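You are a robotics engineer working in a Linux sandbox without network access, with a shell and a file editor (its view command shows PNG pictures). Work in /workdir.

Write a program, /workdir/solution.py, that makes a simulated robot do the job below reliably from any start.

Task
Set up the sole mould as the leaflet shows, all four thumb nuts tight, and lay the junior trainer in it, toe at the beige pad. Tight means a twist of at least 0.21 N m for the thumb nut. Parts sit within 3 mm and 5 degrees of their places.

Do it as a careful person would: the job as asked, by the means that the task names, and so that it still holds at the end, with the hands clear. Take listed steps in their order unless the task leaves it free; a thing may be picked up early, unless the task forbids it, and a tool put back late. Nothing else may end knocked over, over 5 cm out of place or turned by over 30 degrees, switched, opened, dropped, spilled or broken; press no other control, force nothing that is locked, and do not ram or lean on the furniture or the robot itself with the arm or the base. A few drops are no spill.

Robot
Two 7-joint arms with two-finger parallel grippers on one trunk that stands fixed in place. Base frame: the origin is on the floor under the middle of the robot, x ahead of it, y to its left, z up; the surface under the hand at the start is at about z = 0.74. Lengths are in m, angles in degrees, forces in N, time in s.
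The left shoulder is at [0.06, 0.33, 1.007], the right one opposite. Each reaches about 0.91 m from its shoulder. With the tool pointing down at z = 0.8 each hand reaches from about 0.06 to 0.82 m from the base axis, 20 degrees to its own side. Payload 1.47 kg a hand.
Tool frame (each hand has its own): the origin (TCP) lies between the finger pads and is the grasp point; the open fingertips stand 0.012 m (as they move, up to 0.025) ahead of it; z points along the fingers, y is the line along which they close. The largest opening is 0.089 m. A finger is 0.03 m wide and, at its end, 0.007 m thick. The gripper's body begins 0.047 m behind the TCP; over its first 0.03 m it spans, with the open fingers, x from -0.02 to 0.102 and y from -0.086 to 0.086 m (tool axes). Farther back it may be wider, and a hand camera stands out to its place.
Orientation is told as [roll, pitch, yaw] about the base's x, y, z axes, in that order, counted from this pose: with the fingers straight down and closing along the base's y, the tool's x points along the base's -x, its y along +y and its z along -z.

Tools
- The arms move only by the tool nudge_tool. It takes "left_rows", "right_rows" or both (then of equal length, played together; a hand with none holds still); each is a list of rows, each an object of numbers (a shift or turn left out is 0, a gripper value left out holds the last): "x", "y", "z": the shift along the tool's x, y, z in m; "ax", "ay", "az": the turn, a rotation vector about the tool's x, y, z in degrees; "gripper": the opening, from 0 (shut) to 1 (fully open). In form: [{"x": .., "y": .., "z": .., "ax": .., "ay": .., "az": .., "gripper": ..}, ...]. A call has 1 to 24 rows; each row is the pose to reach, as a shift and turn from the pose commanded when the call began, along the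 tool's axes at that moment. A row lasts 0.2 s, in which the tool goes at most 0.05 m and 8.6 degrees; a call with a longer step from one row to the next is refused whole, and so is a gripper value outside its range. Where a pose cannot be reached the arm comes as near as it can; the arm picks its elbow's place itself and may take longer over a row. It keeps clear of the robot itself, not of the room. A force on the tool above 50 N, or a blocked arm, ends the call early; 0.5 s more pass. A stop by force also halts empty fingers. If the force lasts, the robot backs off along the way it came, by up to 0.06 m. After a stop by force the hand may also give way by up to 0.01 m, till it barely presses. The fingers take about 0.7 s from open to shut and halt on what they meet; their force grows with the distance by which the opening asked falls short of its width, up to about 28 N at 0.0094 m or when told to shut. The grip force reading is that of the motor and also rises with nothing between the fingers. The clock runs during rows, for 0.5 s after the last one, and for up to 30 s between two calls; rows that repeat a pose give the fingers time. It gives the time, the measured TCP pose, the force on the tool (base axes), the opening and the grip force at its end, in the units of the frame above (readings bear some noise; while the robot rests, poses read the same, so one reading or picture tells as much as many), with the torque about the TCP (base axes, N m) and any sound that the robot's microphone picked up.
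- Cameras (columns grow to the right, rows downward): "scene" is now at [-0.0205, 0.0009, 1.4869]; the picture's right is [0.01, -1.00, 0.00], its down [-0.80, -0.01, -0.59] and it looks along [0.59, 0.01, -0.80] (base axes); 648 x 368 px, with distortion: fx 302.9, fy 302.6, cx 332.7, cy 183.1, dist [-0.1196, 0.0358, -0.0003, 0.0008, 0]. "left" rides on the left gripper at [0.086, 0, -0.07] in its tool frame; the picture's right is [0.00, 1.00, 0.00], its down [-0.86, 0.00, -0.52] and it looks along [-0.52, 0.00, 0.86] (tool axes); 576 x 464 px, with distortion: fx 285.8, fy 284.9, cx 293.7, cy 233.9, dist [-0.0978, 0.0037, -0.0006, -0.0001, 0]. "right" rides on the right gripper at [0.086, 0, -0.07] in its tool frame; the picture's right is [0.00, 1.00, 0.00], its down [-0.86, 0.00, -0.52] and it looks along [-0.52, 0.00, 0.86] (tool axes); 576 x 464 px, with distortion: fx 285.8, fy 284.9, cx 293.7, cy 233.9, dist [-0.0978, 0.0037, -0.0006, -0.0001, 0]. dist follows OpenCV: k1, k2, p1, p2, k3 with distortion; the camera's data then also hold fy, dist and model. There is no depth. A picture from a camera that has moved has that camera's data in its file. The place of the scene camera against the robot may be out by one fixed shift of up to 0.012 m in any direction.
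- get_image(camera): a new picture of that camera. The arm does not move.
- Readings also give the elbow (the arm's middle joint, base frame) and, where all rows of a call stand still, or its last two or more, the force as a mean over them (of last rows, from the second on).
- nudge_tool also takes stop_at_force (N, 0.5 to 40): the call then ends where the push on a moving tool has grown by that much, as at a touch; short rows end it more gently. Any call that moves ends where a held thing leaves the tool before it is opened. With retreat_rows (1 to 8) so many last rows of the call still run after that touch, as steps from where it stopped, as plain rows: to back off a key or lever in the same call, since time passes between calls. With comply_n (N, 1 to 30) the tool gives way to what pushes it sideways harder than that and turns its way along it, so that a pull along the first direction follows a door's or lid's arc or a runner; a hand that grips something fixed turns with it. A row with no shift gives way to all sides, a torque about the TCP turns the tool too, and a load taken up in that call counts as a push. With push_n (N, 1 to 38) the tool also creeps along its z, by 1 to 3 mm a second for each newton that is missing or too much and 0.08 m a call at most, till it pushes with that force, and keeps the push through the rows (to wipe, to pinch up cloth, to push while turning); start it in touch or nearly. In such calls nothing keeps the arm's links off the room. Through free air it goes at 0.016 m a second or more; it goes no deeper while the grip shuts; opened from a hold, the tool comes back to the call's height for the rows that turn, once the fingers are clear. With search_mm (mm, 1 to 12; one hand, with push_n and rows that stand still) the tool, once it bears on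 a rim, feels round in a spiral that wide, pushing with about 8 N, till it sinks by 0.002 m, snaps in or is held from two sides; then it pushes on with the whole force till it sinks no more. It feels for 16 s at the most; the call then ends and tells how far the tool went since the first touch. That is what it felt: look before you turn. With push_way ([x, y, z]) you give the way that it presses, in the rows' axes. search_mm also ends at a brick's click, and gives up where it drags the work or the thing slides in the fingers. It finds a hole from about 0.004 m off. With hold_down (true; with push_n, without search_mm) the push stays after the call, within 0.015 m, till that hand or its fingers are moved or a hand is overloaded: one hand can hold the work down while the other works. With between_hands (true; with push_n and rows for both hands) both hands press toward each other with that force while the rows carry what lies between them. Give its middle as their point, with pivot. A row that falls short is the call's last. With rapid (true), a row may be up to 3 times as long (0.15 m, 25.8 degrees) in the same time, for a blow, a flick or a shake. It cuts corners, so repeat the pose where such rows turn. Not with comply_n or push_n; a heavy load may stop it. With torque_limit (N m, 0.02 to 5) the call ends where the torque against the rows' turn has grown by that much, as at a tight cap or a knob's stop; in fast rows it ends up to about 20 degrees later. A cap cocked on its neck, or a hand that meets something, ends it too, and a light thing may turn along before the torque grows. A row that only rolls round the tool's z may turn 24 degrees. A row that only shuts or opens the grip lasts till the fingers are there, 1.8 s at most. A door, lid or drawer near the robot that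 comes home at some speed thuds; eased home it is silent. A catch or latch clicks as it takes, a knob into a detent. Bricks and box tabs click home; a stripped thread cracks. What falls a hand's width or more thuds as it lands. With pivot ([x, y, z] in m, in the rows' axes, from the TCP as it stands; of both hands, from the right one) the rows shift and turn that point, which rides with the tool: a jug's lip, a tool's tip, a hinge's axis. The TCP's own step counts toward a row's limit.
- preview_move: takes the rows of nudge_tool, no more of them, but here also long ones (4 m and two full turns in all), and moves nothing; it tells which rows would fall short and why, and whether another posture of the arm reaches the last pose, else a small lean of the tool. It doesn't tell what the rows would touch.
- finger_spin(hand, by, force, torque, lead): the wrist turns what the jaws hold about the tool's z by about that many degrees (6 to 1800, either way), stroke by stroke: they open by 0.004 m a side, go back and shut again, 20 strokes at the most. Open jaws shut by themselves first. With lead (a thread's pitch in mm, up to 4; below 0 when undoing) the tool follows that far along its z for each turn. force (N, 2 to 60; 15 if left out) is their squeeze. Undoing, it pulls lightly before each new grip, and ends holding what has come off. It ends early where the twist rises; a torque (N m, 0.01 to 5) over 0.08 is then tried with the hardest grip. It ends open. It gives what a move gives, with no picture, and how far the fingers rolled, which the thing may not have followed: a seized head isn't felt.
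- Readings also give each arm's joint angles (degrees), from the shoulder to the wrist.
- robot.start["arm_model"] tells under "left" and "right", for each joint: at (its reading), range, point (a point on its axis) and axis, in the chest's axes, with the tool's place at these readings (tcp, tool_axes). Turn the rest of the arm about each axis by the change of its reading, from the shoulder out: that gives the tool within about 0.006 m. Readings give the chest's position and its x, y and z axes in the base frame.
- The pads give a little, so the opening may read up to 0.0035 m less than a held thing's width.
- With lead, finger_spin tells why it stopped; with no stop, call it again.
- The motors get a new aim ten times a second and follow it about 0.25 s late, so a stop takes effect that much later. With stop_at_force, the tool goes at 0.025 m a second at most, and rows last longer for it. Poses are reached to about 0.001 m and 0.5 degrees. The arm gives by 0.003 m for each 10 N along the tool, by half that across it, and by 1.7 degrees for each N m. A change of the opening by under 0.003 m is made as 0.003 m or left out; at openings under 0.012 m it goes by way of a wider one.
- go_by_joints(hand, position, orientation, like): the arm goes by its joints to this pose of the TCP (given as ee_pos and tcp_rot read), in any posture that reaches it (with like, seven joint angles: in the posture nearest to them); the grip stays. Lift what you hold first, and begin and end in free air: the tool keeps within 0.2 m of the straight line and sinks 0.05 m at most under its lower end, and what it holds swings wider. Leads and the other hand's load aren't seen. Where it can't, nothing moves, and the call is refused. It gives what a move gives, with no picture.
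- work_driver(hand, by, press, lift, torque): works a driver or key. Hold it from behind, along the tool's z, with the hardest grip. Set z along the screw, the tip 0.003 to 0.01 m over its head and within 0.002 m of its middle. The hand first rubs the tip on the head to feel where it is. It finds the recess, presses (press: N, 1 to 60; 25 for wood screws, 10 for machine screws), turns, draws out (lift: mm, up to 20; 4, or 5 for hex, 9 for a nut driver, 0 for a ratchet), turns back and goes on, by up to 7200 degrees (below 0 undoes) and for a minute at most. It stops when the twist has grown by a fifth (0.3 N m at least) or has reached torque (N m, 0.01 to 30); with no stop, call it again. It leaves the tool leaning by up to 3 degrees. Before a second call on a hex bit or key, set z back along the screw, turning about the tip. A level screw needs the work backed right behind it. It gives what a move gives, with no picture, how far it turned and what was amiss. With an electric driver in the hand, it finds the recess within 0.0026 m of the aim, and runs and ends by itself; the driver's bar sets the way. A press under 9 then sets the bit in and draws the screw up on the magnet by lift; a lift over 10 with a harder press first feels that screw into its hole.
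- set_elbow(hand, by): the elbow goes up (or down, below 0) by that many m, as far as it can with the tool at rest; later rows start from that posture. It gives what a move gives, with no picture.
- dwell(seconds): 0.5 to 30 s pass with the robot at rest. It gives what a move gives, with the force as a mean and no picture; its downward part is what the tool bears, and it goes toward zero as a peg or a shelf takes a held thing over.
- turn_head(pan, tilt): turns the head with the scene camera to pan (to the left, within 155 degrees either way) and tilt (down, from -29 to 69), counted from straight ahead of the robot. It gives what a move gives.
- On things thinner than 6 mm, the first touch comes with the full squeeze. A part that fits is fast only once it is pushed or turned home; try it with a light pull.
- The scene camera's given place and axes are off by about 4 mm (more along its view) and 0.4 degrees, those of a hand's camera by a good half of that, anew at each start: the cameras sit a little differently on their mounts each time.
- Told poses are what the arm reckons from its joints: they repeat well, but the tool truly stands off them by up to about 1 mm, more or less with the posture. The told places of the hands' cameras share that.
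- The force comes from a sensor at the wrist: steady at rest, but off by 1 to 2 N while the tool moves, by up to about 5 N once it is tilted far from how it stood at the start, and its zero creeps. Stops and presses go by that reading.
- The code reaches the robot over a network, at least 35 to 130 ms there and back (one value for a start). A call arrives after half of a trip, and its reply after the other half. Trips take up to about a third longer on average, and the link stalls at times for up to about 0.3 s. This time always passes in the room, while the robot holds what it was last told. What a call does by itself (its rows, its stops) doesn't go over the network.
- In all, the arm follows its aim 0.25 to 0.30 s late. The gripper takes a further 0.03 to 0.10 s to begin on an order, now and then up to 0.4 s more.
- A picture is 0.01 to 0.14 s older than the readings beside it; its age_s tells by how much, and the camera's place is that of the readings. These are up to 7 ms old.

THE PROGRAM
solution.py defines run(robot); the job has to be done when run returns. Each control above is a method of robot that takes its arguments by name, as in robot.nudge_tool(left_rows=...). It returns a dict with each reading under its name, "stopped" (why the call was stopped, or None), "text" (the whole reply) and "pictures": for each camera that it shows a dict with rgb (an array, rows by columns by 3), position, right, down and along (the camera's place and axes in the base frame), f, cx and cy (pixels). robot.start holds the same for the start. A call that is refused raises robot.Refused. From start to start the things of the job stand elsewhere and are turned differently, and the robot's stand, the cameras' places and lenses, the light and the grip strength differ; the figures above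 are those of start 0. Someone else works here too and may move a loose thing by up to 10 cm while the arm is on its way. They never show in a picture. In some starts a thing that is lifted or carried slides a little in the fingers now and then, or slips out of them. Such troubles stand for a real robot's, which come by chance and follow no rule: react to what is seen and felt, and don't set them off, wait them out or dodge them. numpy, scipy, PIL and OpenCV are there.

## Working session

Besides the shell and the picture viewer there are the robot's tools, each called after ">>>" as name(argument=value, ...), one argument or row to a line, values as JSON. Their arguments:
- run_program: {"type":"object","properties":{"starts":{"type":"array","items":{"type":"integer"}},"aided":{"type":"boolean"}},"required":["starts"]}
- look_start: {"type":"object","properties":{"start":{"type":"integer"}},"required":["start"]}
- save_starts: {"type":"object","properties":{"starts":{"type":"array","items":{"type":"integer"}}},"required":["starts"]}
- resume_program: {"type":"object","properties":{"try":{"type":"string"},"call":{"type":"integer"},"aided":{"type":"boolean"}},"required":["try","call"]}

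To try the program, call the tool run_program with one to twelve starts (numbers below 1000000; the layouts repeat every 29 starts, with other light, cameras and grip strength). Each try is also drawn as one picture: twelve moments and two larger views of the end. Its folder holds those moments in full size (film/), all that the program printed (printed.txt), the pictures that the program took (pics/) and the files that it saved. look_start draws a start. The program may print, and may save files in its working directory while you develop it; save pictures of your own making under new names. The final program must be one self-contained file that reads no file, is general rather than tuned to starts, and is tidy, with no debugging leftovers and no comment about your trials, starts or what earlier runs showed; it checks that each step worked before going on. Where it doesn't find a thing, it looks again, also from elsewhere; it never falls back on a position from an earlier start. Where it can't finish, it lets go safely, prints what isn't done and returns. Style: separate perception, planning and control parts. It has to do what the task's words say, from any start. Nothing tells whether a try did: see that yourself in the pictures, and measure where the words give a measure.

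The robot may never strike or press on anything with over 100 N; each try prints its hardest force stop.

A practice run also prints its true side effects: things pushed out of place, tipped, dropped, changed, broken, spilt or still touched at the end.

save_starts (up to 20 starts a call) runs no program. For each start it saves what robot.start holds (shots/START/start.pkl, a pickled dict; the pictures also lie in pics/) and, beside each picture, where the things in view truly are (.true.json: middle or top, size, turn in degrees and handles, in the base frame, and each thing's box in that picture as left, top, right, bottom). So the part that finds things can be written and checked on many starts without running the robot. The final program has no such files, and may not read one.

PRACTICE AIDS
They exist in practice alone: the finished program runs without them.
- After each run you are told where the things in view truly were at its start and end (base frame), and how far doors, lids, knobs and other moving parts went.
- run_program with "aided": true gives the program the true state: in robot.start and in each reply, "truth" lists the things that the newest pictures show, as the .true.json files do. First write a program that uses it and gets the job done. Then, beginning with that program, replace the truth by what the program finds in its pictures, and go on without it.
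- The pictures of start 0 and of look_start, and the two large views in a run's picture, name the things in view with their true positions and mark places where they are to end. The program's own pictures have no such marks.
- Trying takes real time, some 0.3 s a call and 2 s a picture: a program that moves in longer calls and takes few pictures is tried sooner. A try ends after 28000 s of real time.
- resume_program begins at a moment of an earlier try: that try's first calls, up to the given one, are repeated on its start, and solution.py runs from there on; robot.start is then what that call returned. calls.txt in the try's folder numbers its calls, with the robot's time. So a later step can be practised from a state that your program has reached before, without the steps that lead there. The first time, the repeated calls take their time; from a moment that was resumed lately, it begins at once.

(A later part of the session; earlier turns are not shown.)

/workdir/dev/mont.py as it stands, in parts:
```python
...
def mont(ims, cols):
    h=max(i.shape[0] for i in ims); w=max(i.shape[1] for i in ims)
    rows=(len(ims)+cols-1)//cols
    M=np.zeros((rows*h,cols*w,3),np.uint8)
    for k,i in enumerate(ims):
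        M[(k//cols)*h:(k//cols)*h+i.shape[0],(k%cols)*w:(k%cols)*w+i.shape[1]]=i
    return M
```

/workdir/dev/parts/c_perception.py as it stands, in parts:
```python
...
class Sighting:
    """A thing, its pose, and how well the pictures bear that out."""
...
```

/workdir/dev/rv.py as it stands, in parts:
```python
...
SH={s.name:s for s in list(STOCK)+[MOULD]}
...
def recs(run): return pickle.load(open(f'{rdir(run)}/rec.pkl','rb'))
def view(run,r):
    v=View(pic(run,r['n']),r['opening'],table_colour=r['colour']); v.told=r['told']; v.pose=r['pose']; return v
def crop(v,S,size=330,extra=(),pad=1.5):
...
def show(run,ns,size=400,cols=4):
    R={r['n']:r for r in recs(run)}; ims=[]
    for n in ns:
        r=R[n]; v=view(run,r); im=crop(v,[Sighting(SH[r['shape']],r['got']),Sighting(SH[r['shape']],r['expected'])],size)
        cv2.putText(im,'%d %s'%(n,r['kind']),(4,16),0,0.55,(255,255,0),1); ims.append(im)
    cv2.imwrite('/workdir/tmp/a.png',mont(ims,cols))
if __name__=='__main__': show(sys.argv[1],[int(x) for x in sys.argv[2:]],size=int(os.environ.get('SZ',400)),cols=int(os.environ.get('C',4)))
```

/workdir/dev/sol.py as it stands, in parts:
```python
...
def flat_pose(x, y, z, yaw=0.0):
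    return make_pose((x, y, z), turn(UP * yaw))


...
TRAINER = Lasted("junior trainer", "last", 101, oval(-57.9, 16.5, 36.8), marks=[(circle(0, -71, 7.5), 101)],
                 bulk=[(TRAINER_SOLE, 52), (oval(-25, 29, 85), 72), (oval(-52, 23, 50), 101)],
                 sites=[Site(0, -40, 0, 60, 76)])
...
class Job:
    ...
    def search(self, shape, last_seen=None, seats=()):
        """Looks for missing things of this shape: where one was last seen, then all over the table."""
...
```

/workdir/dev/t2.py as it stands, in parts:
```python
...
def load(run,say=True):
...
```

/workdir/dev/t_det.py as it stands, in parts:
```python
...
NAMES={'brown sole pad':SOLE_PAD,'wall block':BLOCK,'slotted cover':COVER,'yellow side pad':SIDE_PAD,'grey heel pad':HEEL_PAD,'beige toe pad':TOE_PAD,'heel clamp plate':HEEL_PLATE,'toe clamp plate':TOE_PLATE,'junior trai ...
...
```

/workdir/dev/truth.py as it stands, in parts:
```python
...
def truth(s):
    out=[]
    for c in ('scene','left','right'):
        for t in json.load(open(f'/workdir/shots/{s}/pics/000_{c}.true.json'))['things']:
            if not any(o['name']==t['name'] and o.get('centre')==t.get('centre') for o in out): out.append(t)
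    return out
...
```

```bash
cd /workdir/runs && cat > ../dev/lg.sh <<'E'
#!/bin/bash
# lg.sh RUN FROM TO [all]
f=/workdir/runs/$1/log.txt
awk -F'[][ ]' -v a=$2 -v b=$3 '$2>=a && $2<=b' $f | { if [ -z "$4" ]; then grep -v '    \. '; else cat; fi; } | sed -E 's/ +/ /g; s/\[ /[/g; s/ \]/]/g; s/ [0-9]+s\]/]/; s/ 0\.[0-9]s$//; s/np.float64//g; s/stop_at_force/saf/; s/the force on the tool changed by as much as was asked.*/force/; s/\. nudge/./' | cut -c1-${W:-190}
E
chmod +x ../dev/lg.sh; ../dev/lg.sh 010_start2 215 480
```

```text
[215] check yellow side pad d [0.11 0.41 -0.2] [-0. -0.02 -0.04] sup 1.00 vs truth [0.36 0.06 0.93] -0.1 tilt 0
[217] check yellow side pad d [-0.58 -0.09 -0.22] [0. -0.02 -0.04] sup 1.00 vs truth [-0.23 -0.03 0.7] -0.1 tilt 0
[223] held yellow side pad sup 0.99 shown 0.64 [-0.09 2.25] d(tool) [0.41 0.01 0.04] [-0. 0.12 0.01] vs truth [0.18 0.13 1.56] -0.0 tilt 1
[225] lower from [-0.46 0.62 22.95] [-0.06 -0.12 -0.08] to 1.5 of 17.0 [0.14 -0.28 1.45] [-0.06 -0.22 -0.08]
[226] held yellow side pad sup 1.00 shown 0.62 [-0.07 1.69] d(tool) [-0.09 0.12 0.01] [-0. -0.12 -0.08] vs truth [-0.01 -0.02 0.7] 0.1 tilt 1
[229] rest yellow side pad sup 1.00 shown 1.00 d [-0.69 -0.67 0.71] [-0. 0.07 -0.01] goal vs truth [0.34 0.34 -0.79] 0.1 tilt 0
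[229] PLAN beige toe pad left site 0 lean 0 cost 0.7 open +15 [619.34 285.66 740.93] yaw 87.5 tilt 0.0 -> [676.42 110.52 757.24] yaw -89.9 tilt 0.1
[231] check beige toe pad d [-0.11 0.2 -0.32] [0.01 0.04 0.02] sup 1.00 vs truth [0.23 -0.15 0.61] 0.5 tilt 0
[233] check beige toe pad d [0.04 -0.37 0.13] [-0.02 -0.01 -0.09] sup 1.00 vs truth [0.27 -0.52 0.74] 0.4 tilt 0
[240] held beige toe pad sup 0.98 shown 0.62 [0.03 2.71] d(tool) [0.06 -0.18 -0.05] [-0.08 -0.18 0.12] vs truth [0.69 0.29 1.19] -0.0 tilt 0
[242] lower from [0.34 0.04 71.15] [0.13 0.11 -0.09] to 1.7 of 64.0 [0.24 0.14 1.65] [0.13 0.11 -0.09]
[243] held beige toe pad sup 0.92 shown 0.62 [-0.03 2.71] d(tool) [0.29 -0.1 -0.02] [-0.06 -0.11 0.12] vs truth [0.61 0.39 0.86] -0.0 tilt 0
[246] rest beige toe pad sup 0.92 shown 0.87 d [0.06 0.27 0.95] [0.04 -0.04 -0.15] goal vs truth [0.41 0.5 -0.76] 0.1 tilt 0
[246] PLAN grey heel pad left site 0 lean 0 cost 0.1 open +15 [416.71 312.15 739.92] yaw -76.9 tilt 0.1 -> [434.42 110.22 757.07] yaw -89.9 tilt 0.1
[248] check grey heel pad d [-0.05 0.72 0.69] [-0.03 0.03 0.02] sup 1.00 vs truth [-0.34 0.87 0.61] 0.2 tilt 0
[250] check grey heel pad d [-0.13 -0.11 0.15] [0.03 0. -0.03] sup 0.99 vs truth [-0.46 0.75 0.76] 0.1 tilt 0
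[256] held grey heel pad sup 0.96 shown 0.65 [0.01 6.73] d(tool) [-0.56 -0.31 0.] [-0.04 -0.19 -0.34] vs truth [0.73 -0.1 1.03] -0.5 tilt 0
[258] lower from [-0.01 -0.14 70.82] [0.15 -0.02 -0.03] to 62.3 of 64.0 [0.49 0.26 62.32] [0.15 -0.02 -0.03]
[259] held grey heel pad sup 0.95 shown 0.66 [-0.01 7.45] d(tool) [0.03 0.05 0.04] [-0.04 0.11 -0.44] vs truth [0.53 -0.08 1.36] 0.1 tilt 0
[262] lower from [0.23 1.01 70.88] [-0.14 -0.02 0.17] to 43.7 of 64.0 [-0.37 0.71 43.68] [-0.14 -0.02 0.17]
[263] held grey heel pad sup 0.98 shown 0.65 [0.07 0.3] d(tool) [-0.9 -0.51 -0.09] [0.04 -0. -0.21] vs truth [0.56 0.85 -0.11] 0.0 tilt 0
[266] rest grey heel pad sup 0.88 shown 0.94 d [0.55 0.07 0.95] [0.13 -0.06 0.18] goal vs truth [0.41 1.2 -0.93] 0.1 tilt 0
[266] PLAN toe clamp plate left site 1 lean 0 cost 1.2 open +15 [592.66 448.68 752.27] yaw 27.4 tilt 0.1 -> [676.39 110.47 799.24] yaw -89.9 tilt 0.1
[268] check toe clamp plate d [0.39 -0.02 -0.01] [0.04 0.09 -0.04] sup 0.99 vs truth [0.05 0.65 0.26] 0.3 tilt 0
[270] check toe clamp plate d [-0.08 -0.47 0.18] [-0.08 -0.08 -0.07] sup 0.98 vs truth [-0.03 0.18 0.43] 0.3 tilt 0
[276] held toe clamp plate sup 0.93 shown 0.74 [0.07 0.] d(tool) [-0.5 -0.28 -0.2] [-0.04 -0.31 0.06] vs truth [0.16 0.95 0.34] 0.0 tilt 0
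[278] lower from [-0.39 -0.26 28.76] [-0.09 -0.12 0.07] to 1.4 of 22.0 [-0.09 -0.61 1.36] [0.11 -0.12 0.17]
[279] held toe clamp plate sup 0.94 shown 0.74 [0.08 0.] d(tool) [-0.35 0.07 -0.19] [-0.1 -0.4 0.14] vs truth [-0.06 0.7 0.58] 0.2 tilt 0
[282] rest toe clamp plate sup 0.90 shown 0.89 d [-0.22 -0.62 1.27] [0.1 -0.03 0.05] goal vs truth [0.39 1.47 -0.76] 0.1 tilt 0
[282] PLAN heel clamp plate left site 1 lean 0 cost 1.5 open +15 [409.99 526.15 751.58] yaw 103.0 tilt 10.6 -> [434.39 110.17 799.07] yaw -89.9 tilt 0.1
[285] check heel clamp plate d [0.35 -0.04 -0.59] [-0. 0.04 -0.07] sup 0.98 vs truth [0.37 -0.34 -0.07] -0.0 tilt 10
[287] check heel clamp plate d [-0.22 0.21 0.28] [0.14 -0.1 0.04] sup 0.98 vs truth [0.14 -0.14 0.22] -0.0 tilt 10
[294] held heel clamp plate sup 0.94 shown 0.74 [0.04 0.] d(tool) [-0.24 0.14 -0.1] [-0.1 -0.42 0.08] vs truth [0.56 0.06 0.64] 0.0 tilt 1
[296] lower from [0.37 0.12 28.66] [0.14 0.04 -0.05] to 1.8 of 22.0 [0.35 0.1 1.84] [0.24 -0.16 0.05]
[297] held heel clamp plate sup 0.93 shown 0.73 [0.01 0.] d(tool) [-0.28 -0.04 -0.1] [-0.07 -0.45 0.07] vs truth [-0.09 0.29 0.91] 0.1 tilt 0
[300] rest heel clamp plate sup 0.94 shown 0.88 d [0.84 0.03 1.27] [0.11 0.03 0.26] goal vs truth [-0.61 0.17 -0.93] 0.1 tilt 0
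[300] PLAN thumb nut right site 0 lean 0 cost 0.0 open +15 [686.32 -188.58 741.16] yaw 4.4 tilt 0.0 -> [406.72 139.85 813.65] yaw -30.0 tilt 0.1
[303] check thumb nut d [-0.14 0.13 -0.32] [0. -0. 1.04] sup 1.00 vs truth [0.18 0.55 0.84] 15.5 tilt 0
[305] check thumb nut d [0.42 0.27 -0.03] [0. -0.01 0.69] sup 1.00 vs truth [0.61 0.81 0.81] 16.2 tilt 0
[311] held thumb nut sup 0.98 shown 0.68 [0.11 0.] d(tool) [-1.11 0.41 -0.03] [-0.01 -0. -0.02] vs truth [-0.5 -0.05 0.15] -59.0 tilt 1
[313] lower from [-0.8 0.35 14.56] [0.12 0.01 0.01] to 0.5 of 7.0 [-0.37 -0.17 0.46] [0.08 0.14 0.01]
[314] held thumb nut sup 0.98 shown 0.68 [0.13 0.] d(tool) [-1.12 0.64 -0.03] [-0. 0.01 0.06] vs truth [-0.43 -0.46 1.14] -59.1 tilt 0
[317] rest thumb nut sup 0.98 shown 1.00 d [-0.06 -0.01 -0.] [-0.01 -0. -0.07] goal vs truth [-0.28 -0.15 0.68] -59.0 tilt 0
[317] PLAN thumb nut right site 0 lean 0 cost 0.0 open +15 [708.54 -254.66 740.84] yaw -1.5 tilt 0.0 -> [406.72 139.85 813.65] yaw -30.0 tilt 0.1
[319] check thumb nut d [0.07 -0.39 -0.] [0. -0. 0.7] sup 1.00 vs truth [301.61 -335.05 -72.16] -29.8 tilt 0
[321] check thumb nut d [0.17 -0.03 -0.03] [0. -0.01 0.78] sup 1.00 vs truth [301.77 -335.07 -72.2] -29.0 tilt 0
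[327] held thumb nut sup 1.00 shown 0.69 [0.07 0.] d(tool) [-0.66 0.19 0.] [0.01 0.01 0.05]
[329] lower from [-0.6 -0.47 13.15] [-0.1 -0.19 0.04] to 0.6 of 7.0 [-0.28 -0.03 0.65] [-0.01 -0.24 0.04]
[330] held thumb nut sup 1.00 shown 0.69 [0.08 0.] d(tool) [0.08 0.35 0.02] [0.01 0.02 0.02]
[333] rest thumb nut sup 0.95 shown 1.00 d [-0.18 -0.29 -0.04] [0.02 -0.02 -0.07] goal 
[333] PLAN thumb nut right site 0 lean 16 cost 0.5 open +15 [712.06 -425. 739.97] yaw -0.7 tilt 0.0 -> [700.73 72.92 814.05] yaw 135.0 tilt 0.1
[335] check thumb nut d [0.28 0.82 0.87] [0.01 -0.02 0.55] sup 0.99 vs truth [305.34 -504.18 -72.17] -29.1 tilt 0
[337] check thumb nut d [0.03 -0.03 -0.] [-0. -0. 0.52] sup 1.00 vs truth [305.37 -504.2 -72.17] -28.6 tilt 0
[343] held thumb nut sup 0.98 shown 0.72 [-0.08 0.] d(tool) [-0.46 0.6 -0.12] [-0. 0.02 -0.]
[345] lower from [0.21 -0.16 14.08] [0.25 -0.02 -0.19] to 0.7 of 7.0 [-0.15 0.17 0.66] [-0.23 -0.08 -0.2]
[346] held thumb nut sup 0.96 shown 0.72 [-0.02 0.] d(tool) [-0.07 0.55 0.01] [0.02 0.02 -0.03]
[349] rest thumb nut sup 0.95 shown 1.00 d [0.12 0.57 -0.04] [0.01 -0.01 0.08] goal 
[349] PLAN thumb nut right site 0 lean 24 cost 1.1 open +15 [828.45 -133.33 739.97] yaw 1.1 tilt 0.0 -> [700.72 146.92 814.01] yaw 135.0 tilt 0.1
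[351] check thumb nut d [0.91 1.62 0.87] [0.02 -0.02 -0.34] sup 0.94 vs truth [422.36 -211.71 -72.16] -28.3 tilt 0
[353] check thumb nut d [-0.01 -0.52 -0.01] [-0. -0. 0.26] sup 1.00 vs truth [422.35 -212.23 -72.18] -28.0 tilt 0
[359] held thumb nut sup 0.89 shown 0.68 [-0.08 0.] d(tool) [-0.41 0.42 -0.2] [-0.01 -0.01 0.02]
[361] lower from [0.38 0.23 12.8] [-0.19 0.15 0.13] to 0.5 of 7.0 [0.04 0.97 0.5] [-0.12 0.21 0.17]
[362] held thumb nut sup 1.00 shown 0.68 [-0.06 0.] d(tool) [-0.62 0.61 -0.26] [-0.02 0.01 0.05]
[365] rest thumb nut sup 0.99 shown 1.00 d [-0.16 0.61 -0.04] [0.01 -0.01 -0.03] goal 
[365] STROKES ('left', 0, np.int64(120), np.int64(270))
[440] nut turned 2295
[440] STROKES ('left', 0, np.int64(120), np.int64(270))
```

```bash
cd /workdir/runs && W=170 ../dev/lg.sh 010_start2 253 266 all | grep -v held; W=150 ../dev/lg.sh 010_start2 366 440 all | awk '{print}' | sed -E 's/ j \[.*\]//' | awk 'NR<=12 || NR>=28'
```

```text
[253] . l 1 [394.5 308. 786.4] F [0.8, -0.4, 0.2] T [0.01, 0.06, 0.01] w 0.0533 18.5 j [-19 -4 23 156 3 27 -75] 
[254] . l 4 [394.1 308. 826.5] F [-0.3, -0.3, -3.6] T [0.04, 0.0, -0.01] w 0.0533 18.0 j [-17 -12 22 155 7 37 -78] 
[255] . l 10 [413.2 110.7 873.6] F [0.1, -0.2, -3.5] T [0.04, 0.06, 0.0] w 0.0533 17.3 j [-7 -4 38 137 3 46 -60] 
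[257] . l 1 [411.9 110. 873.5] F [-0.2, -0.3, -3.4] T [0.05, 0.02, 0.0] w 0.0528 17.4 j [-7 -3 38 137 3 46 -60] 
[258] . l 21 {'saf': 4.5} [412.4 110.4 865.] F [-0.5, -0.2, -3.5] T [0.04, -0.02, 0.0] w 0.0533 17.7 j [-7 -2 38 137 2 45 -60] STOP stopped in row 5 (left hand): force
[258] lower from [-0.01 -0.14 70.82] [0.15 -0.02 -0.03] to 62.3 of 64.0 [0.49 0.26 62.32] [0.15 -0.02 -0.03]
[260] . l 1 [411.8 110.5 873.5] F [-0.3, -0.2, -4.0] T [0.06, 0.0, 0.0] w 0.0533 17.7 j [-6 -4 38 137 3 46 -60] 
[261] . l 1 [412.5 111.7 873.6] F [-0.2, -0.2, -3.5] T [0.05, 0.04, 0.0] w 0.0533 17.5 j [-6 -4 38 137 3 46 -60] 
[262] . l 21 {'saf': 4.5} [411.9 111.4 846.4] F [-0.5, -0.2, -3.5] T [0.04, -0.02, 0.0] w 0.0569 21.5 j [-6 0 38 138 -1 41 -58] STOP stopped in row 11 (left hand): force
[262] lower from [0.23 1.01 70.88] [-0.14 -0.02 0.17] to 43.7 of 64.0 [-0.37 0.71 43.68] [-0.14 -0.02 0.17]
[264] . l 1 [412.8 111.6 847.4] F [0.0, -0.3, 0.1] T [0.06, 0.0, -0.01] w 0.0636 0.0 j [-6 0 38 138 -1 41 -58] 
[265] . l 4 [412.2 111.8 892.4] F [-0.3, -0.2, -0.2] T [0.05, -0.04, 0.0] w 0.0636 0.0 j [-6 -6 37 135 4 50 -62] 
[266] rest grey heel pad sup 0.88 shown 0.94 d [0.55 0.07 0.95] [0.13 -0.06 0.18] goal vs truth [0.41 1.2 -0.93] 0.1 tilt 0
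[266] PLAN toe clamp plate left site 1 lean 0 cost 1.2 open +15 [592.66 448.68 752.27] yaw 27.4 tilt 0.1 -> [676.39 110.47 799.24] yaw -89.9 tilt 0.1
[366] . r 22 [508.6 -559.9 1028.2] F [0.2, 0.0, -1.1] T [0.02, 0.03, 0.01] w 0.0336 0.0 
[367] . l 18 [701.4 147. 866.9] F [0.2, -0.4, 0.6] T [0.09, 0.02, 0.0] w 0.0353 0.1 
[368] . l 6 {'saf': 4.5} [701.5 148. 842.5] F [0.0, -0.2, 0.0] T [0.03, 0.0, 0.0] w 0.0353 0.1 
[369] . l 1 [701.6 147.9 842.9] F [0.0, -0.3, 0.2] T [0.05, -0.01, -0.01] w 0.0353 0.1 
[370] . l 1 {'rapid': True} [701.7 147.9 842.9] F [-0.2, -0.2, 0.0] T [0.04, -0.03, 0.0] w 0.0353 0.0 
[371] . l 1 [701.2 147.3 843.1] F [-2.3, -1.3, 0.8] T [0.0, 0.02, -0.01] w 0.0281 12.8 
[372] . l 14 {'rapid': True, 'torque_limit': 0.1} [701.1 147. 842.] F [-0.5, -0.3, 0.2] T [0.07, 0.0, 0.0] w 0.0281 12.1 
[373] . l 1 [701.1 147.1 842.] F [0.1, -0.5, 0.0] T [0.09, 0.01, 0.0] w 0.0355 0.2 
[374] . l 14 {'rapid': True} [701.5 148.3 842.7] F [0.0, -0.2, 0.2] T [0.05, -0.02, -0.01] w 0.0355 0.1 
[375] . l 1 [701.5 147.1 843.] F [-0.3, -0.4, 0.0] T [0.07, -0.02, 0.01] w 0.0281 12.5 
[376] . l 14 {'rapid': True, 'torque_limit': 0.1} [701.4 147.3 841.7] F [0.8, -0.5, 0.4] T [0.07, 0.04, 0.02] w 0.0281 12.6 j [-11 56 47 68 -40 72 -11
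[377] . l 1 [701.3 147.2 841.6] F [0.0, -0.4, 0.0] T [0.08, -0.01, 0.0] w 0.0355 0.1 
[393] . l 1 [701.4 147.4 837.5] F [0.2, -0.4, 0.1] T [0.07, 0.03, 0.0] w 0.0353 0.1 
[394] . l 14 {'rapid': True} [701.6 147.8 837.7] F [0.5, -0.2, 0.1] T [0.04, 0.05, 0.0] w 0.0353 0.1 
[395] . l 1 [701. 147.2 837.9] F [-1.5, -0.8, 0.3] T [0.04, 0.05, 0.0] w 0.0281 12.5 
[396] . l 14 {'rapid': True, 'torque_limit': 0.1} [701.1 146.9 837.2] F [-0.6, -0.9, 0.3] T [0.05, -0.01, 0.02] w 0.0271 10.7 j [-12 57 48 68 -41 72 -
[397] . l 1 [701.2 147.4 837.1] F [0.2, -0.5, 0.2] T [0.09, 0.03, 0.0] w 0.0355 0.0 
[398] . l 14 {'rapid': True} [700.9 147.4 836.2] F [-0.1, -0.5, -0.2] T [0.09, 0.01, 0.0] w 0.0355 0.1 
[399] . l 1 [701. 147.2 836.4] F [-2.6, -0.4, 0.7] T [0.07, 0.02, -0.01] w 0.0269 12.1 
[400] . l 14 {'rapid': True, 'torque_limit': 0.1} [701.1 147.1 835.8] F [-1.6, -2.5, 0.2] T [0.08, 0.1, 0.04] w 0.0271 12.5 j [-12 58 49 68 -42 72 -11
[401] . l 1 [701.7 147.9 835.8] F [0.2, -0.4, 0.1] T [0.09, 0.03, 0.0] w 0.0355 0.0 
[402] . l 14 {'rapid': True} [701.7 147.7 836.] F [0.1, 0.0, 0.1] T [0.02, 0.02, 0.01] w 0.0355 0.0 
[403] . l 1 [700.8 147.5 835.8] F [-2.9, -0.4, 0.5] T [0.05, 0.06, 0.0] w 0.0271 12.2 
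[404] . l 14 {'rapid': True, 'torque_limit': 0.1} [700.9 147.6 835.7] F [-0.4, -0.4, 0.1] T [0.05, -0.03, 0.02] w 0.0276 11.6
[405] . l 1 [700.9 147.5 835.6] F [0.4, -0.4, 0.2] T [0.07, 0.06, -0.01] w 0.0353 0.2 
[406] . l 1 {'rapid': True} [700.9 147.5 835.6] F [0.2, -0.3, 0.3] T [0.06, 0.03, -0.01] w 0.0353 0.1 
[407] . l 1 [701. 147.4 835.9] F [-1.0, -0.4, 0.8] T [0.04, 0.06, -0.01] w 0.0276 20.7 
[408] . l 1 {'rapid': False} [701. 147.3 835.8] F [-3.1, -0.8, 0.5] T [0.07, 0.04, 0.08] w 0.0276 21.2 
[409] . l 1 {'rapid': False} [701. 147.3 835.8] F [-3.3, -0.7, 0.9] T [0.05, 0.07, 0.07] w 0.0276 21.0 
[410] . l 1 {'rapid': False} [701. 147.4 835.7] F [-3.3, -0.7, 2.0] T [0.06, 0.16, 0.1] w 0.0276 20.8 
[411] . l 1 {'rapid': False} [701. 147.3 835.6] F [-2.4, -0.6, 0.5] T [0.07, 0.19, 0.02] w 0.0281 20.7 
[412] . l 1 {'rapid': False} [701.3 148. 835.7] F [-4.4, 0.5, 1.8] T [0.04, 0.1, 0.11] w 0.0281 20.9 
[413] . l 1 {'rapid': False} [701.4 147.8 835.8] F [-4.3, 0.1, 0.8] T [0.07, 0.1, 0.08] w 0.0281 20.8 
[414] . l 1 {'rapid': False} [701.4 147.7 835.7] F [-3.5, 0.1, 0.7] T [0.09, 0.17, 0.06] w 0.0276 20.8 
[415] . l 1 {'rapid': False} [701.4 147.8 835.6] F [-3.5, 0.2, 0.3] T [0.02, 0.01, -0.03] w 0.0276 20.9 
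[416] . l 1 {'rapid': False} [701.2 147.4 835.5] F [-2.9, 0.7, 0.6] T [-0.01, -0.06, 0.06] w 0.0271 20.8 
[417] . l 1 {'rapid': False} [701.2 147.1 835.5] F [-5.0, 0.4, 1.1] T [0.12, 0.1, 0.09] w 0.0271 20.7 
[418] . l 1 {'rapid': False} [701.5 147.6 835.4] F [-3.9, 1.8, 1.3] T [-0.01, 0.09, 0.18] w 0.0276 21.4 
[419] . l 1 {'rapid': False} [701.5 147.6 835.3] F [-2.6, 1.0, 0.0] T [0.08, 0.11, 0.23] w 0.0276 21.0 
[420] . l 1 {'rapid': False} [701.5 147.7 835.4] F [-0.7, 1.2, 0.1] T [0.04, 0.04, 0.21] w 0.0276 21.2 
[421] . l 1 {'rapid': False} [701.3 147.4 835.4] F [-1.8, 1.6, 0.1] T [0.07, 0.0, 0.18] w 0.0281 20.6 
[422] . l 1 {'rapid': False} [701. 147.1 835.4] F [-2.6, 1.9, 0.2] T [0.06, 0.01, 0.17] w 0.0281 21.1 
[423] . l 1 {'rapid': False} [701.1 147.3 835.5] F [-3.8, 2.5, -0.1] T [0.07, 0.09, 0.16] w 0.0281 20.5 
[424] . l 1 {'rapid': False} [701.5 147.5 835.5] F [-1.9, 1.3, 0.0] T [0.13, 0.11, 0.12] w 0.0281 21.3 
[425] . l 1 {'rapid': False} [701.2 147.3 835.6] F [-3.3, 1.7, 0.1] T [0.26, 0.11, -0.03] w 0.0276 21.4 
[426] . l 1 {'rapid': False} [702. 147.3 835.5] F [-2.6, 2.6, 0.0] T [0.16, 0.12, -0.02] w 0.0271 21.0 
[427] . l 1 {'rapid': False} [702. 147.1 835.5] F [-3.1, 2.4, 0.1] T [0.07, 0.03, 0.19] w 0.0271 20.7 
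[428] . l 1 {'rapid': False} [702.2 147.3 835.5] F [2.4, 0.8, 0.1] T [0.07, -0.04, 0.25] w 0.0271 20.6 
[429] . l 1 {'rapid': False} [701.8 147.2 835.5] F [2.5, 0.7, 0.0] T [0.0, 0.02, 0.26] w 0.0276 20.6 
[430] . l 1 {'rapid': False} [701.5 147.2 835.5] F [0.2, 0.9, -0.2] T [0.05, -0.02, 0.22] w 0.0276 20.6 
[431] . l 1 {'rapid': False} [701.2 147.1 835.5] F [-0.7, 0.5, 0.2] T [0.09, 0.03, 0.2] w 0.0276 21.0 
[432] . l 1 {'rapid': False} [701. 147.1 835.4] F [-0.4, -0.1, 0.4] T [0.12, 0.04, 0.19] w 0.0281 20.8 
[433] . l 1 {'rapid': False} [701.1 147.1 835.4] F [0.0, -0.3, 0.0] T [0.08, 0.01, 0.16] w 0.0281 20.9 
[434] . l 1 {'rapid': False} [701. 147.1 835.4] F [-0.1, -0.5, 0.3] T [0.07, 0.0, 0.13] w 0.0281 20.6 
[435] . l 1 {'rapid': False} [701.5 147.1 835.4] F [-1.7, -0.4, 0.2] T [0.1, 0.09, 0.05] w 0.0281 21.1 
[436] . l 1 {'rapid': False} [701.6 147.1 835.5] F [0.9, -2.7, 0.1] T [0.05, 0.03, 0.07] w 0.0276 20.9 
[437] . l 1 {'rapid': False} [701.4 147.2 835.6] F [0.3, -2.9, 0.3] T [0.05, 0.02, 0.01] w 0.0271 21.3 
[438] . l 1 {'rapid': False} [700.8 146.9 835.8] F [0.2, -2.7, 0.1] T [-0.07, 0.1, 0.28] w 0.0271 20.9 
[439] . l 1 [701.6 147.5 835.8] F [0.1, -0.3, 0.1] T [0.07, 0.01, -0.01] w 0.0355 0.0 
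[440] . l 3 [701. 147.5 875.6] F [0.0, -0.1, 0.1] T [0.02, 0.0, 0.0] w 0.0355 0.1 
[440] nut turned 2295
[440] STROKES ('left', 0, np.int64(120), np.int64(270))
```

```bash
cd /workdir/runs && ls 006_start0 010_start2; grep -i -E 'spin|twist|roll' 006_start0/printed.txt | cut -c1-500 | head; grep -E 'spin' 006_start0/calls.txt | cut -c1-200 | head; grep -E '^\[(400|404) ' 010_start2/log.txt | cut -c150-420; grep -E 'STROKES|nut turned' 010_start9/log.txt 010_start2/log.txt; cd ../dev; python3 - <<'E'
from rv import *
R=recs('010_start2')
for r in R[-1:]+[x for x in R if x['shape']=='thumb nut'][-1:]:
    print(r['n'],[t for t in r['truth'] if 'nut' in t['name'] or 'mould' in t['name']])
T=pickle.load(open('/workdir/runs/010_start2/truth.pkl','rb')); print(T.keys())
E
```

```text
006_start0:
calls.txt
film
film.png
pics
printed.txt
solution.py
views.pkl

010_start2:
calls.txt
film
film.png
log.txt
moves.pkl
pics
printed.txt
rec.pkl
solution.py
states.pkl
truth.pkl
spin t 84.4 p [0.4067, 0.0296, 0.841] F [0.3, -0.1, 0.5] T [0.01, 0.04, 0.0] w 0.0412 0.0 None ['fingers rolled: 360.0', 'strokes: 3']
spin t 112.4 p [0.4066, 0.0298, 0.84] F [0.4, -0.1, 0.4] T [0.01, 0.06, -0.01] w 0.0412 0.0 None ['fingers rolled: 360.0', 'strokes: 3']
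spin t 172.6 p [0.4069, 0.0301, 0.8371] F [0.6, -0.2, 0.5] T [0.03, 0.1, 0.0] w 0.0412 0.1 None ['fingers rolled: 890.0', 'strokes: 6']
spin t 226.7 p [0.4069, 0.0301, 0.8341] F [0.4, -0.1, 0.4] T [0.0, 0.07, 0.0] w 0.0412 0.0 the twist at the wrist rose to the torque asked for ['fingers rolled: 533.0', 'strokes: 6']
spin t 238.4 p [0.4072, 0.0303, 0.8338] F [0.3, -0.3, 0.2] T [0.04, 0.06, 0.0] w 0.0412 0.1 the twist at the wrist rose to the torque asked for ['fingers rolled: 1.0', 'strokes: 2']
54 84.4 s finger_spin
56 112.4 s finger_spin
58 172.6 s finger_spin
60 226.7 s finger_spin
62 238.4 s finger_spin
8   49   68  -42   72 -115]  
7   7  70  -6  64 118] STOP stopped in row 3 (left hand): the torque grew by the amount asked; the commanded pose is now the measured one 
010_start9/log.txt:[388 568s] STROKES ('left', 16, np.int64(45), np.int64(120)) 0.2s
010_start9/log.txt:[478 794s]   nut turned 2196
010_start9/log.txt:[478 794s] STROKES ('left', 24, np.int64(30), np.int64(90)) 0.2s
010_start9/log.txt:[587 1010s]   nut turned 2207
010_start9/log.txt:[587 1010s] STROKES ('left', 0, np.int64(105), np.int64(270)) 0.9s
010_start9/log.txt:[669 1132s]   nut turned 2353
010_start9/log.txt:[669 1132s] STROKES ('left', 0, np.int64(105), np.int64(270)) 1.2s
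010_start9/log.txt:[718 1228s]   nut turned 2340
010_start2/log.txt:[365 534s] STROKES ('left', 0, np.int64(120), np.int64(270)) 0.5s
010_start2/log.txt:[440 657s]   nut turned 2295
010_start2/log.txt:[440 657s] STROKES ('left', 0, np.int64(120), np.int64(270)) 0.5s
010_start2/log.txt:[512 773s]   nut turned 2319
010_start2/log.txt:[512 773s] STROKES ('left', 0, np.int64(105), np.int64(270)) 0.9s
010_start2/log.txt:[559 869s]   nut turned 2184
010_start2/log.txt:[559 869s] STROKES ('left', 0, np.int64(105), np.int64(270)) 0.9s
010_start2/log.txt:[673 1022s]   nut turned 2492
768 [{'name': 'thumb nut', 'centre': [0.407, 0.08, 0.814], 'size': [0.028, 0.028, 0.018], 'yaw': -149.0, 'tilt': 0, 'foot_top_z': [0.805, 0.823]}]
365 []
dict_keys(['brown sole pad', 'wall block', 'slotted cover', 'yellow side pad', 'grey heel pad', 'beige toe pad', 'heel clamp plate', 'toe clamp plate', 'junior trainer', 'thumb nut'])
```

```bash
cd /workdir/runs && python3 - <<'E'
import re
for run in ('010_start2','010_start9'):
    seq=[]
    for l in open(run+'/log.txt'):
        if 'STROKES' in l: print(run,l.strip()[:70])
        if "'rapid': False" in l or 'torque_limit' in l:
            T=re.search(r'T \[(.*?)\] w (\S+) (\S+)',l); seq.append(('|' if 'torque_limit' in l else '')+'%d'%round(float(T[1].split(',')[2])*100)+('S' if 'STOP' in l else '')); f=T[3]
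        if 'nut turned' in l: print('   ',' '.join(seq),'force',f); seq=[]
E
../dev/lg.sh 010_start2 674 690; ../dev/lg.sh 010_start9 719 735
```

```text
010_start2 [365 534s] STROKES ('left', 0, np.int64(120), np.int64(270)) 0.5s
    |0 |2 |-3 |0 |-1 |-4 |2 |4 |2S 8 7 10 2 11 8 6 -3 6 9 18 23 21 18 17 16 12 -3 -2 19 25 26 22 20 19 16 13 5 7 1 28 force 20.9
010_start2 [440 657s] STROKES ('left', 0, np.int64(120), np.int64(270)) 0.5s
    |2 |1 |3 |3 |2 |3 |2 |2 |7S 6 8 7 7 5 5 7 15 7 11 12 10 -2 5 11 8 4 28 25 28 20 23 4 17 11 8 1 19 31 force 21.0
010_start2 [512 773s] STROKES ('left', 0, np.int64(105), np.int64(270)) 0.9s
    |2 |-3 |0 |3 |1 |1 |1 |-1 |-5S 11 28 23 29 force 20.9
010_start2 [559 869s] STROKES ('left', 0, np.int64(105), np.int64(270)) 0.9s
    |3 |0 |1 |2 |-1 |2 |2 |1 |2S 21 22 11 6 2 4 16 -1 5 6 2 8 6 8 9 20 13 12 8 -1 18 14 21 18 12 14 9 -1 6 21 22 18 17 0 5 1 1 1 1 3 3 2 3 2 3 2 3 4 5 3 8 8 11 8 5 3 16 3 23 25 18 19 10 8 3 2 24 35 force 21.3
010_start9 [388 568s] STROKES ('left', 16, np.int64(45), np.int64(120)) 0.2s
    -4 |2 -4 |1 -3 |3 -2 |5 -4 |3 -3 |2 -4 |2 -3 |1 -4 |2 -2 |4 -2 |2 0 |1 -2 |1 -4 |-1 -2 |0 -2 |0 -5 |3 -3 |2S -4 4 8 1 12 11 9 8 0 4 23 force 25.7
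010_start9 [478 794s] STROKES ('left', 24, np.int64(30), np.int64(90)) 0.2s
    -3 |2 -5 |3 -4 |-1 0 |2 0 |0 -2 |7 -4 |6 1 |4 -2 |0 -3 |2 -1 |-1 -2 |0 -3 |2 -4 |-1 -3 |3 -3 |2 -4 |2 -3 |-1 0 |-2 -2 |1 -2 |-4 -4 |-2 -3 |3 -3 |-2 -1 |4S -3 -9 28 force 26.1
010_start9 [587 1010s] STROKES ('left', 0, np.int64(105), np.int64(270)) 0.9s
    |0 |-1 |-3 |-1 |0 |1 |1 |7 |-1S 7 2 0 -1 4 3 11 16 20 1 2 1 0 2 0 1 3 2 0 1 1 -1 2 1 3 2 2 2 1 1 -1 2 10 3 1 1 2 2 28 force 25.2
010_start9 [669 1132s] STROKES ('left', 0, np.int64(105), np.int64(270)) 1.2s
    |0 |-4 |0 |0 |1 |-1 |-4 |-2 |2S 9 11 15 14 32 force 25.7
[676] take_in 0 missing {'junior trainer': 1}
[676] check junior trainer d [0. 0. 0.] [0. 0. 0.] sup 0.45 vs truth [1.12 -2.07 -0.48] 2.3 tilt 0 LOST ['junior trainer']
[676] MISHAP the junior trainer has been moved
[678] take_in 0 missing {'junior trainer': 1}
[680] take_in 0 missing {'junior trainer': 1}
[682] take_in 0 missing {'junior trainer': 1}
[684] take_in 1 missing {}
[684] PLAN junior trainer right site 0 lean 0 cost 0.9 open +15 [546.77 -351.51 740.04] yaw 104.2 tilt 0.1 -> [554.78 109.86 766.85] yaw -90.0 tilt 0.1
[686] take_in 0 missing {'junior trainer': 1}
[686] check junior trainer d [0. 0. 0.] [0. 0. 0.] sup 0.53 vs truth [0.77 -0.56 -0.46] 1.2 tilt 0 LOST ['junior trainer']
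[686] MISHAP the junior trainer has been moved
[688] take_in 0 missing {'junior trainer': 1}
[690] take_in 0 missing {'junior trainer': 1}
[721] check junior trainer d [-1.51 -0.01 -0.5] [-0.01 -0. -1.26] sup 0.71 vs truth [-2.8 1.06 -1.] -2.4 tilt 0
[723] take_in 0 missing {'junior trainer': 1}
[723] check junior trainer d [0. 0. 0.] [0. 0. 0.] sup 0.64 vs truth [-2.8 1.06 -1.] -2.4 tilt 0 LOST ['junior trainer']
[723] MISHAP the junior trainer has been moved
[725] take_in 1 missing {}
[725] PLAN junior trainer right site 0 lean 0 cost 0.4 open +15 [579.94 -409.46 740.03] yaw 179.6 tilt 0.0 -> [605.02 60.05 765.51] yaw -90.1 tilt 0.0
[727] check junior trainer d [-4.53 0.71 -0.51] [0.01 -0. -4.] sup 0.77 vs truth [-2.59 1.26 -0.98] -2.4 tilt 0
[729] take_in 0 missing {'junior trainer': 1}
[729] check junior trainer d [0. 0. 0.] [0. 0. 0.] sup 0.56 vs truth [-2.59 1.26 -0.98] -2.4 tilt 0 LOST ['junior trainer']
[729] MISHAP the junior trainer has been moved
[731] take_in 1 missing {}
[731] PLAN junior trainer right site 0 lean 0 cost 0.4 open +15 [579.43 -409.81 740.04] yaw 178.9 tilt 0.0 -> [605.02 60.05 765.51] yaw -90.1 tilt 0.0
[733] check junior trainer d [-4.23 1.01 -0.52] [-0. 0. -3.19] sup 0.74 vs truth [-2.8 1.21 -0.98] -2.3 tilt 0
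[735] take_in 0 missing {'junior trainer': 1}
[735] check junior trainer d [0. 0. 0.] [0. 0. 0.] sup 0.61 vs truth [-2.8 1.21 -0.98] -2.3 tilt 0 LOST ['junior trainer']
[735] MISHAP the junior trainer has been moved
```

```bash
cd /workdir/runs && W=160 ../dev/lg.sh 010_start1 290 300 all; W=160 ../dev/lg.sh 010_start1 330 336 all;  W=180 ../dev/lg.sh 010_start1 350 384 | grep -v check; W=160 ../dev/lg.sh 010_start1 379 383 all
```

```text
[290] . r 20 [510.7 -559.9 1030.3] F [0.0, 0.0, -0.3] T [0.01, 0.01, 0.01] w 0.0237 0.1 j [-34 5 7 100 0 74 0] 
[291] . l 23 [618.3 217.2 870.9] F [-0.1, -0.2, 0.3] T [0.04, -0.01, 0.0] w 0.072 0.1 j [5 26 4 99 7 57 -105] 
[292] check beige toe pad d [0.3 -0.48 0.46] [-0.06 0. 0.21] sup 1.00 vs truth [0.54 0.21 0.55] 0.4 tilt 0
[293] . l 6 [615.9 208.7 812.7] F [-0.3, -0.5, 0.2] T [0.08, -0.03, 0.01] w 0.072 0.0 j [6 30 5 102 7 49 -105] 
[294] check beige toe pad d [-0.04 0.54 -0.16] [-0.02 0.03 0.02] sup 1.00 vs truth [0.51 0.76 0.39] 0.5 tilt 0
[295] . l 1 [615.1 210.9 812.4] F [0.1, 0.2, 0.4] T [0.01, 0.0, -0.01] w 0.072 0.0 j [5 30 5 102 8 49 -105] 
[296] . l 7 {'saf': 4.5} [615.6 209.8 788.2] F [-0.5, -0.2, 0.6] T [0.06, -0.08, 0.01] w 0.072 0.0 j [5 33 5 103 7 46 -105] 
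[297] . l 1 [614.9 209.8 788.3] F [-2.0, -1.3, 1.3] T [0.14, -0.16, 0.01] w 0.0549 26.7 j [5 33 5 103 7 46 -105] 
[298] . l 4 [615.9 210. 828.5] F [-0.3, -0.2, 0.3] T [0.05, -0.04, 0.01] w 0.0 21.9 j [5 29 5 102 7 51 -104] STOP stopped in row 4 (left hand): the held thing l
[298] MISHAP the beige toe pad did not come up
[299] . l 1 [615.9 210. 828.1] F [-0.5, -0.4, 0.2] T [0.07, -0.07, 0.0] w 0.0633 0.1 j [5 29 5 102 7 51 -104] 
[300] . l 4 [615.4 209.7 873.3] F [-0.5, -0.5, 0.1] T [0.09, -0.06, 0.01] w 0.0633 0.0 j [5 25 6 100 7 57 -104] 
[330] check grey heel pad d [0.49 0.07 0.24] [-0.04 0. 0.06] sup 0.98 vs truth [0.31 0.23 0.04] -0.0 tilt 0
[331] . r 1 [464.3 220.3 809.5] F [0.2, 0.4, -0.5] T [-0.05, 0.02, 0.02] w 0.0729 0.1 j [35 58 33 62 -30 68 -26] 
[332] . r 6 {'saf': 4.5} [464.3 220.5 785.] F [0.1, -0.1, -0.3] T [0.02, 0.01, 0.02] w 0.0729 0.1 j [35 60 33 63 -31 65 -26] 
[333] . r 1 [464.3 220.4 786.4] F [1.3, -1.0, 2.3] T [0.45, 0.09, 0.03] w 0.0519 25.6 j [35 60 32 64 -31 65 -25] 
[334] . r 4 [464.7 220.5 824.7] F [0.4, 0.1, -3.9] T [0.0, 0.01, 0.01] w 0.0516 25.0 j [36 57 33 61 -30 69 -26] 
[334] MISHAP the grey heel pad did not come up
[335] . r 1 [464.1 220.4 825.2] F [0.2, 0.1, -0.1] T [-0.01, 0.02, 0.02] w 0.0645 0.1 j [36 57 33 62 -30 69 -26] 
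[336] . r 4 [464. 220.3 870.2] F [0.3, 0.1, -0.4] T [-0.01, 0.04, 0.01] w 0.0645 0.0 j [36 54 34 58 -28 75 -27] 
[358] held grey heel pad SLID sup 0.97 shown 0.61 [0.07 8.57] d(tool) [-0.14 -0.48 0.96] [0.08 -0.28 -0.66] vs truth [-0.03 1.94 -0.03] -0.1 tilt 0
[360] held grey heel pad sup 0.77 shown 0.61 [0.13 3.37] d(tool) [0.05 -0.26 -0.02] [0.04 0.11 0.05] vs truth [0.52 1.52 -0.39] 0.1 tilt 0
[362] lower from [0.43 -0.26 70.68] [-0.22 -0.06 -0.12] to 61.5 of 64.0 [-0.13 0.32 61.5] [0.08 0.14 -0.02]
[363] held grey heel pad sup 0.76 shown 0.61 [0.1 3.29] d(tool) [-0.04 -0.1 -0.03] [0.04 0.17 0.09] vs truth [-0.13 2.01 -0.47] 0.2 tilt 0
[363] MISHAP the grey heel pad is not in the fingers as it was taken
[366] rest grey heel pad NONE goal vs truth [0.52 -0.48 69.61] 0.1 tilt 0
[372] ABOUT grey heel pad sup 0.19 shown 1.00 d [1.26 -4.07 3.45] [-4.67 -1.35 0.45] vs truth [0.79 -2.46 63.91] 0.6 tilt 0
[374] take_in [] missing {}
[374] PLAN toe clamp plate left site 1 lean 8 cost 1.3 open +15 [560.2 428.12 750.38] yaw -16.4 tilt 9.6 -> [676.09 10.56 799.23] yaw -89.8 tilt 0.0
[382] MISHAP the toe clamp plate did not come up
[379] . l 1 [563.7 456.4 783.9] F [-0.5, 0.3, 0.1] T [-0.03, -0.07, 0.0] w 0.0696 0.0 j [5 26 -24 119 40 39 -64] 
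[380] . l 4 {'saf': 4.5} [563.7 455.9 771.9] F [-0.2, 0.4, 0.0] T [-0.04, -0.03, 0.0] w 0.0696 0.1 j [5 27 -23 119 41 38 -65] 
[381] . l 1 [563.4 456.6 772.1] F [-0.5, 0.4, 0.0] T [0.02, -0.06, 0.07] w 0.0543 27.0 j [4 27 -23 119 41 39 -66] 
[382] . l 4 [564.1 455.6 807.] F [-0.5, 0.2, -0.2] T [-0.02, -0.06, 0.01] w 0.0 17.5 j [6 23 -25 119 37 42 -62] STOP stopped in row 4 (left hand): the held thin
[382] MISHAP the toe clamp plate did not come up
[383] . l 1 [564.1 455.4 806.9] F [-0.6, 0.1, -0.1] T [-0.01, -0.09, 0.02] w 0.0612 0.0 j [6 23 -25 119 37 42 -62] 
```

```bash
cd /workdir/dev && python3 - <<'E'
from rv import *
ims=[]
for run,n in (('010_start1',358),('010_start1',363),('010_start2',259),('010_start2',263),('010_start2',676),('010_start9',723)):
    r=[x for x in recs(run) if x['n']==n][0]; v=view(run,r); sh=SH[r['shape']]
    t=min([t for t in r['truth'] if NAMES.get(t['name']) is sh],key=lambda t:np.linalg.norm(r['got'][:3,3]-t['centre']))
    P=flat_pose(*t['centre'][:2],t['foot_top_z'][0]+.0005,t['yaw'])
    im=crop(v,[Sighting(sh,P)],520,pad=1.15 if sh is not TRAINER else 2.2); cv2.putText(im,'%s %d'%(run,n),(4,16),0,0.55,(255,255,0),1); ims.append(im); print(t)
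cv2.imwrite('/workdir/tmp/a.png',mont(ims,3))
E
```

```text
{'name': 'grey heel pad', 'centre': [0.434, 0.008, 0.848], 'size': [0.116, 0.102, 0.042], 'yaw': -89.0, 'tilt': 0, 'foot_top_z': [0.827, 0.87]}
{'name': 'grey heel pad', 'centre': [0.434, 0.008, 0.84], 'size': [0.116, 0.102, 0.042], 'yaw': -90.0, 'tilt': 0, 'foot_top_z': [0.818, 0.861]}
{'name': 'grey heel pad', 'centre': [0.434, 0.11, 0.839], 'size': [0.116, 0.102, 0.042], 'yaw': -90.0, 'tilt': 0, 'foot_top_z': [0.818, 0.861]}
{'name': 'grey heel pad', 'centre': [0.434, 0.111, 0.822], 'size': [0.116, 0.102, 0.042], 'yaw': -90.0, 'tilt': 0, 'foot_top_z': [0.8, 0.843]}
{'name': 'junior trainer', 'centre': [0.546, -0.351, 0.791], 'size': [0.082, 0.228, 0.101], 'yaw': 103.0, 'tilt': 0, 'foot_top_z': [0.74, 0.841]}
{'name': 'junior trainer', 'centre': [0.578, -0.41, 0.791], 'size': [0.082, 0.228, 0.101], 'yaw': 178.0, 'tilt': 0, 'foot_top_z': [0.74, 0.841]}
```

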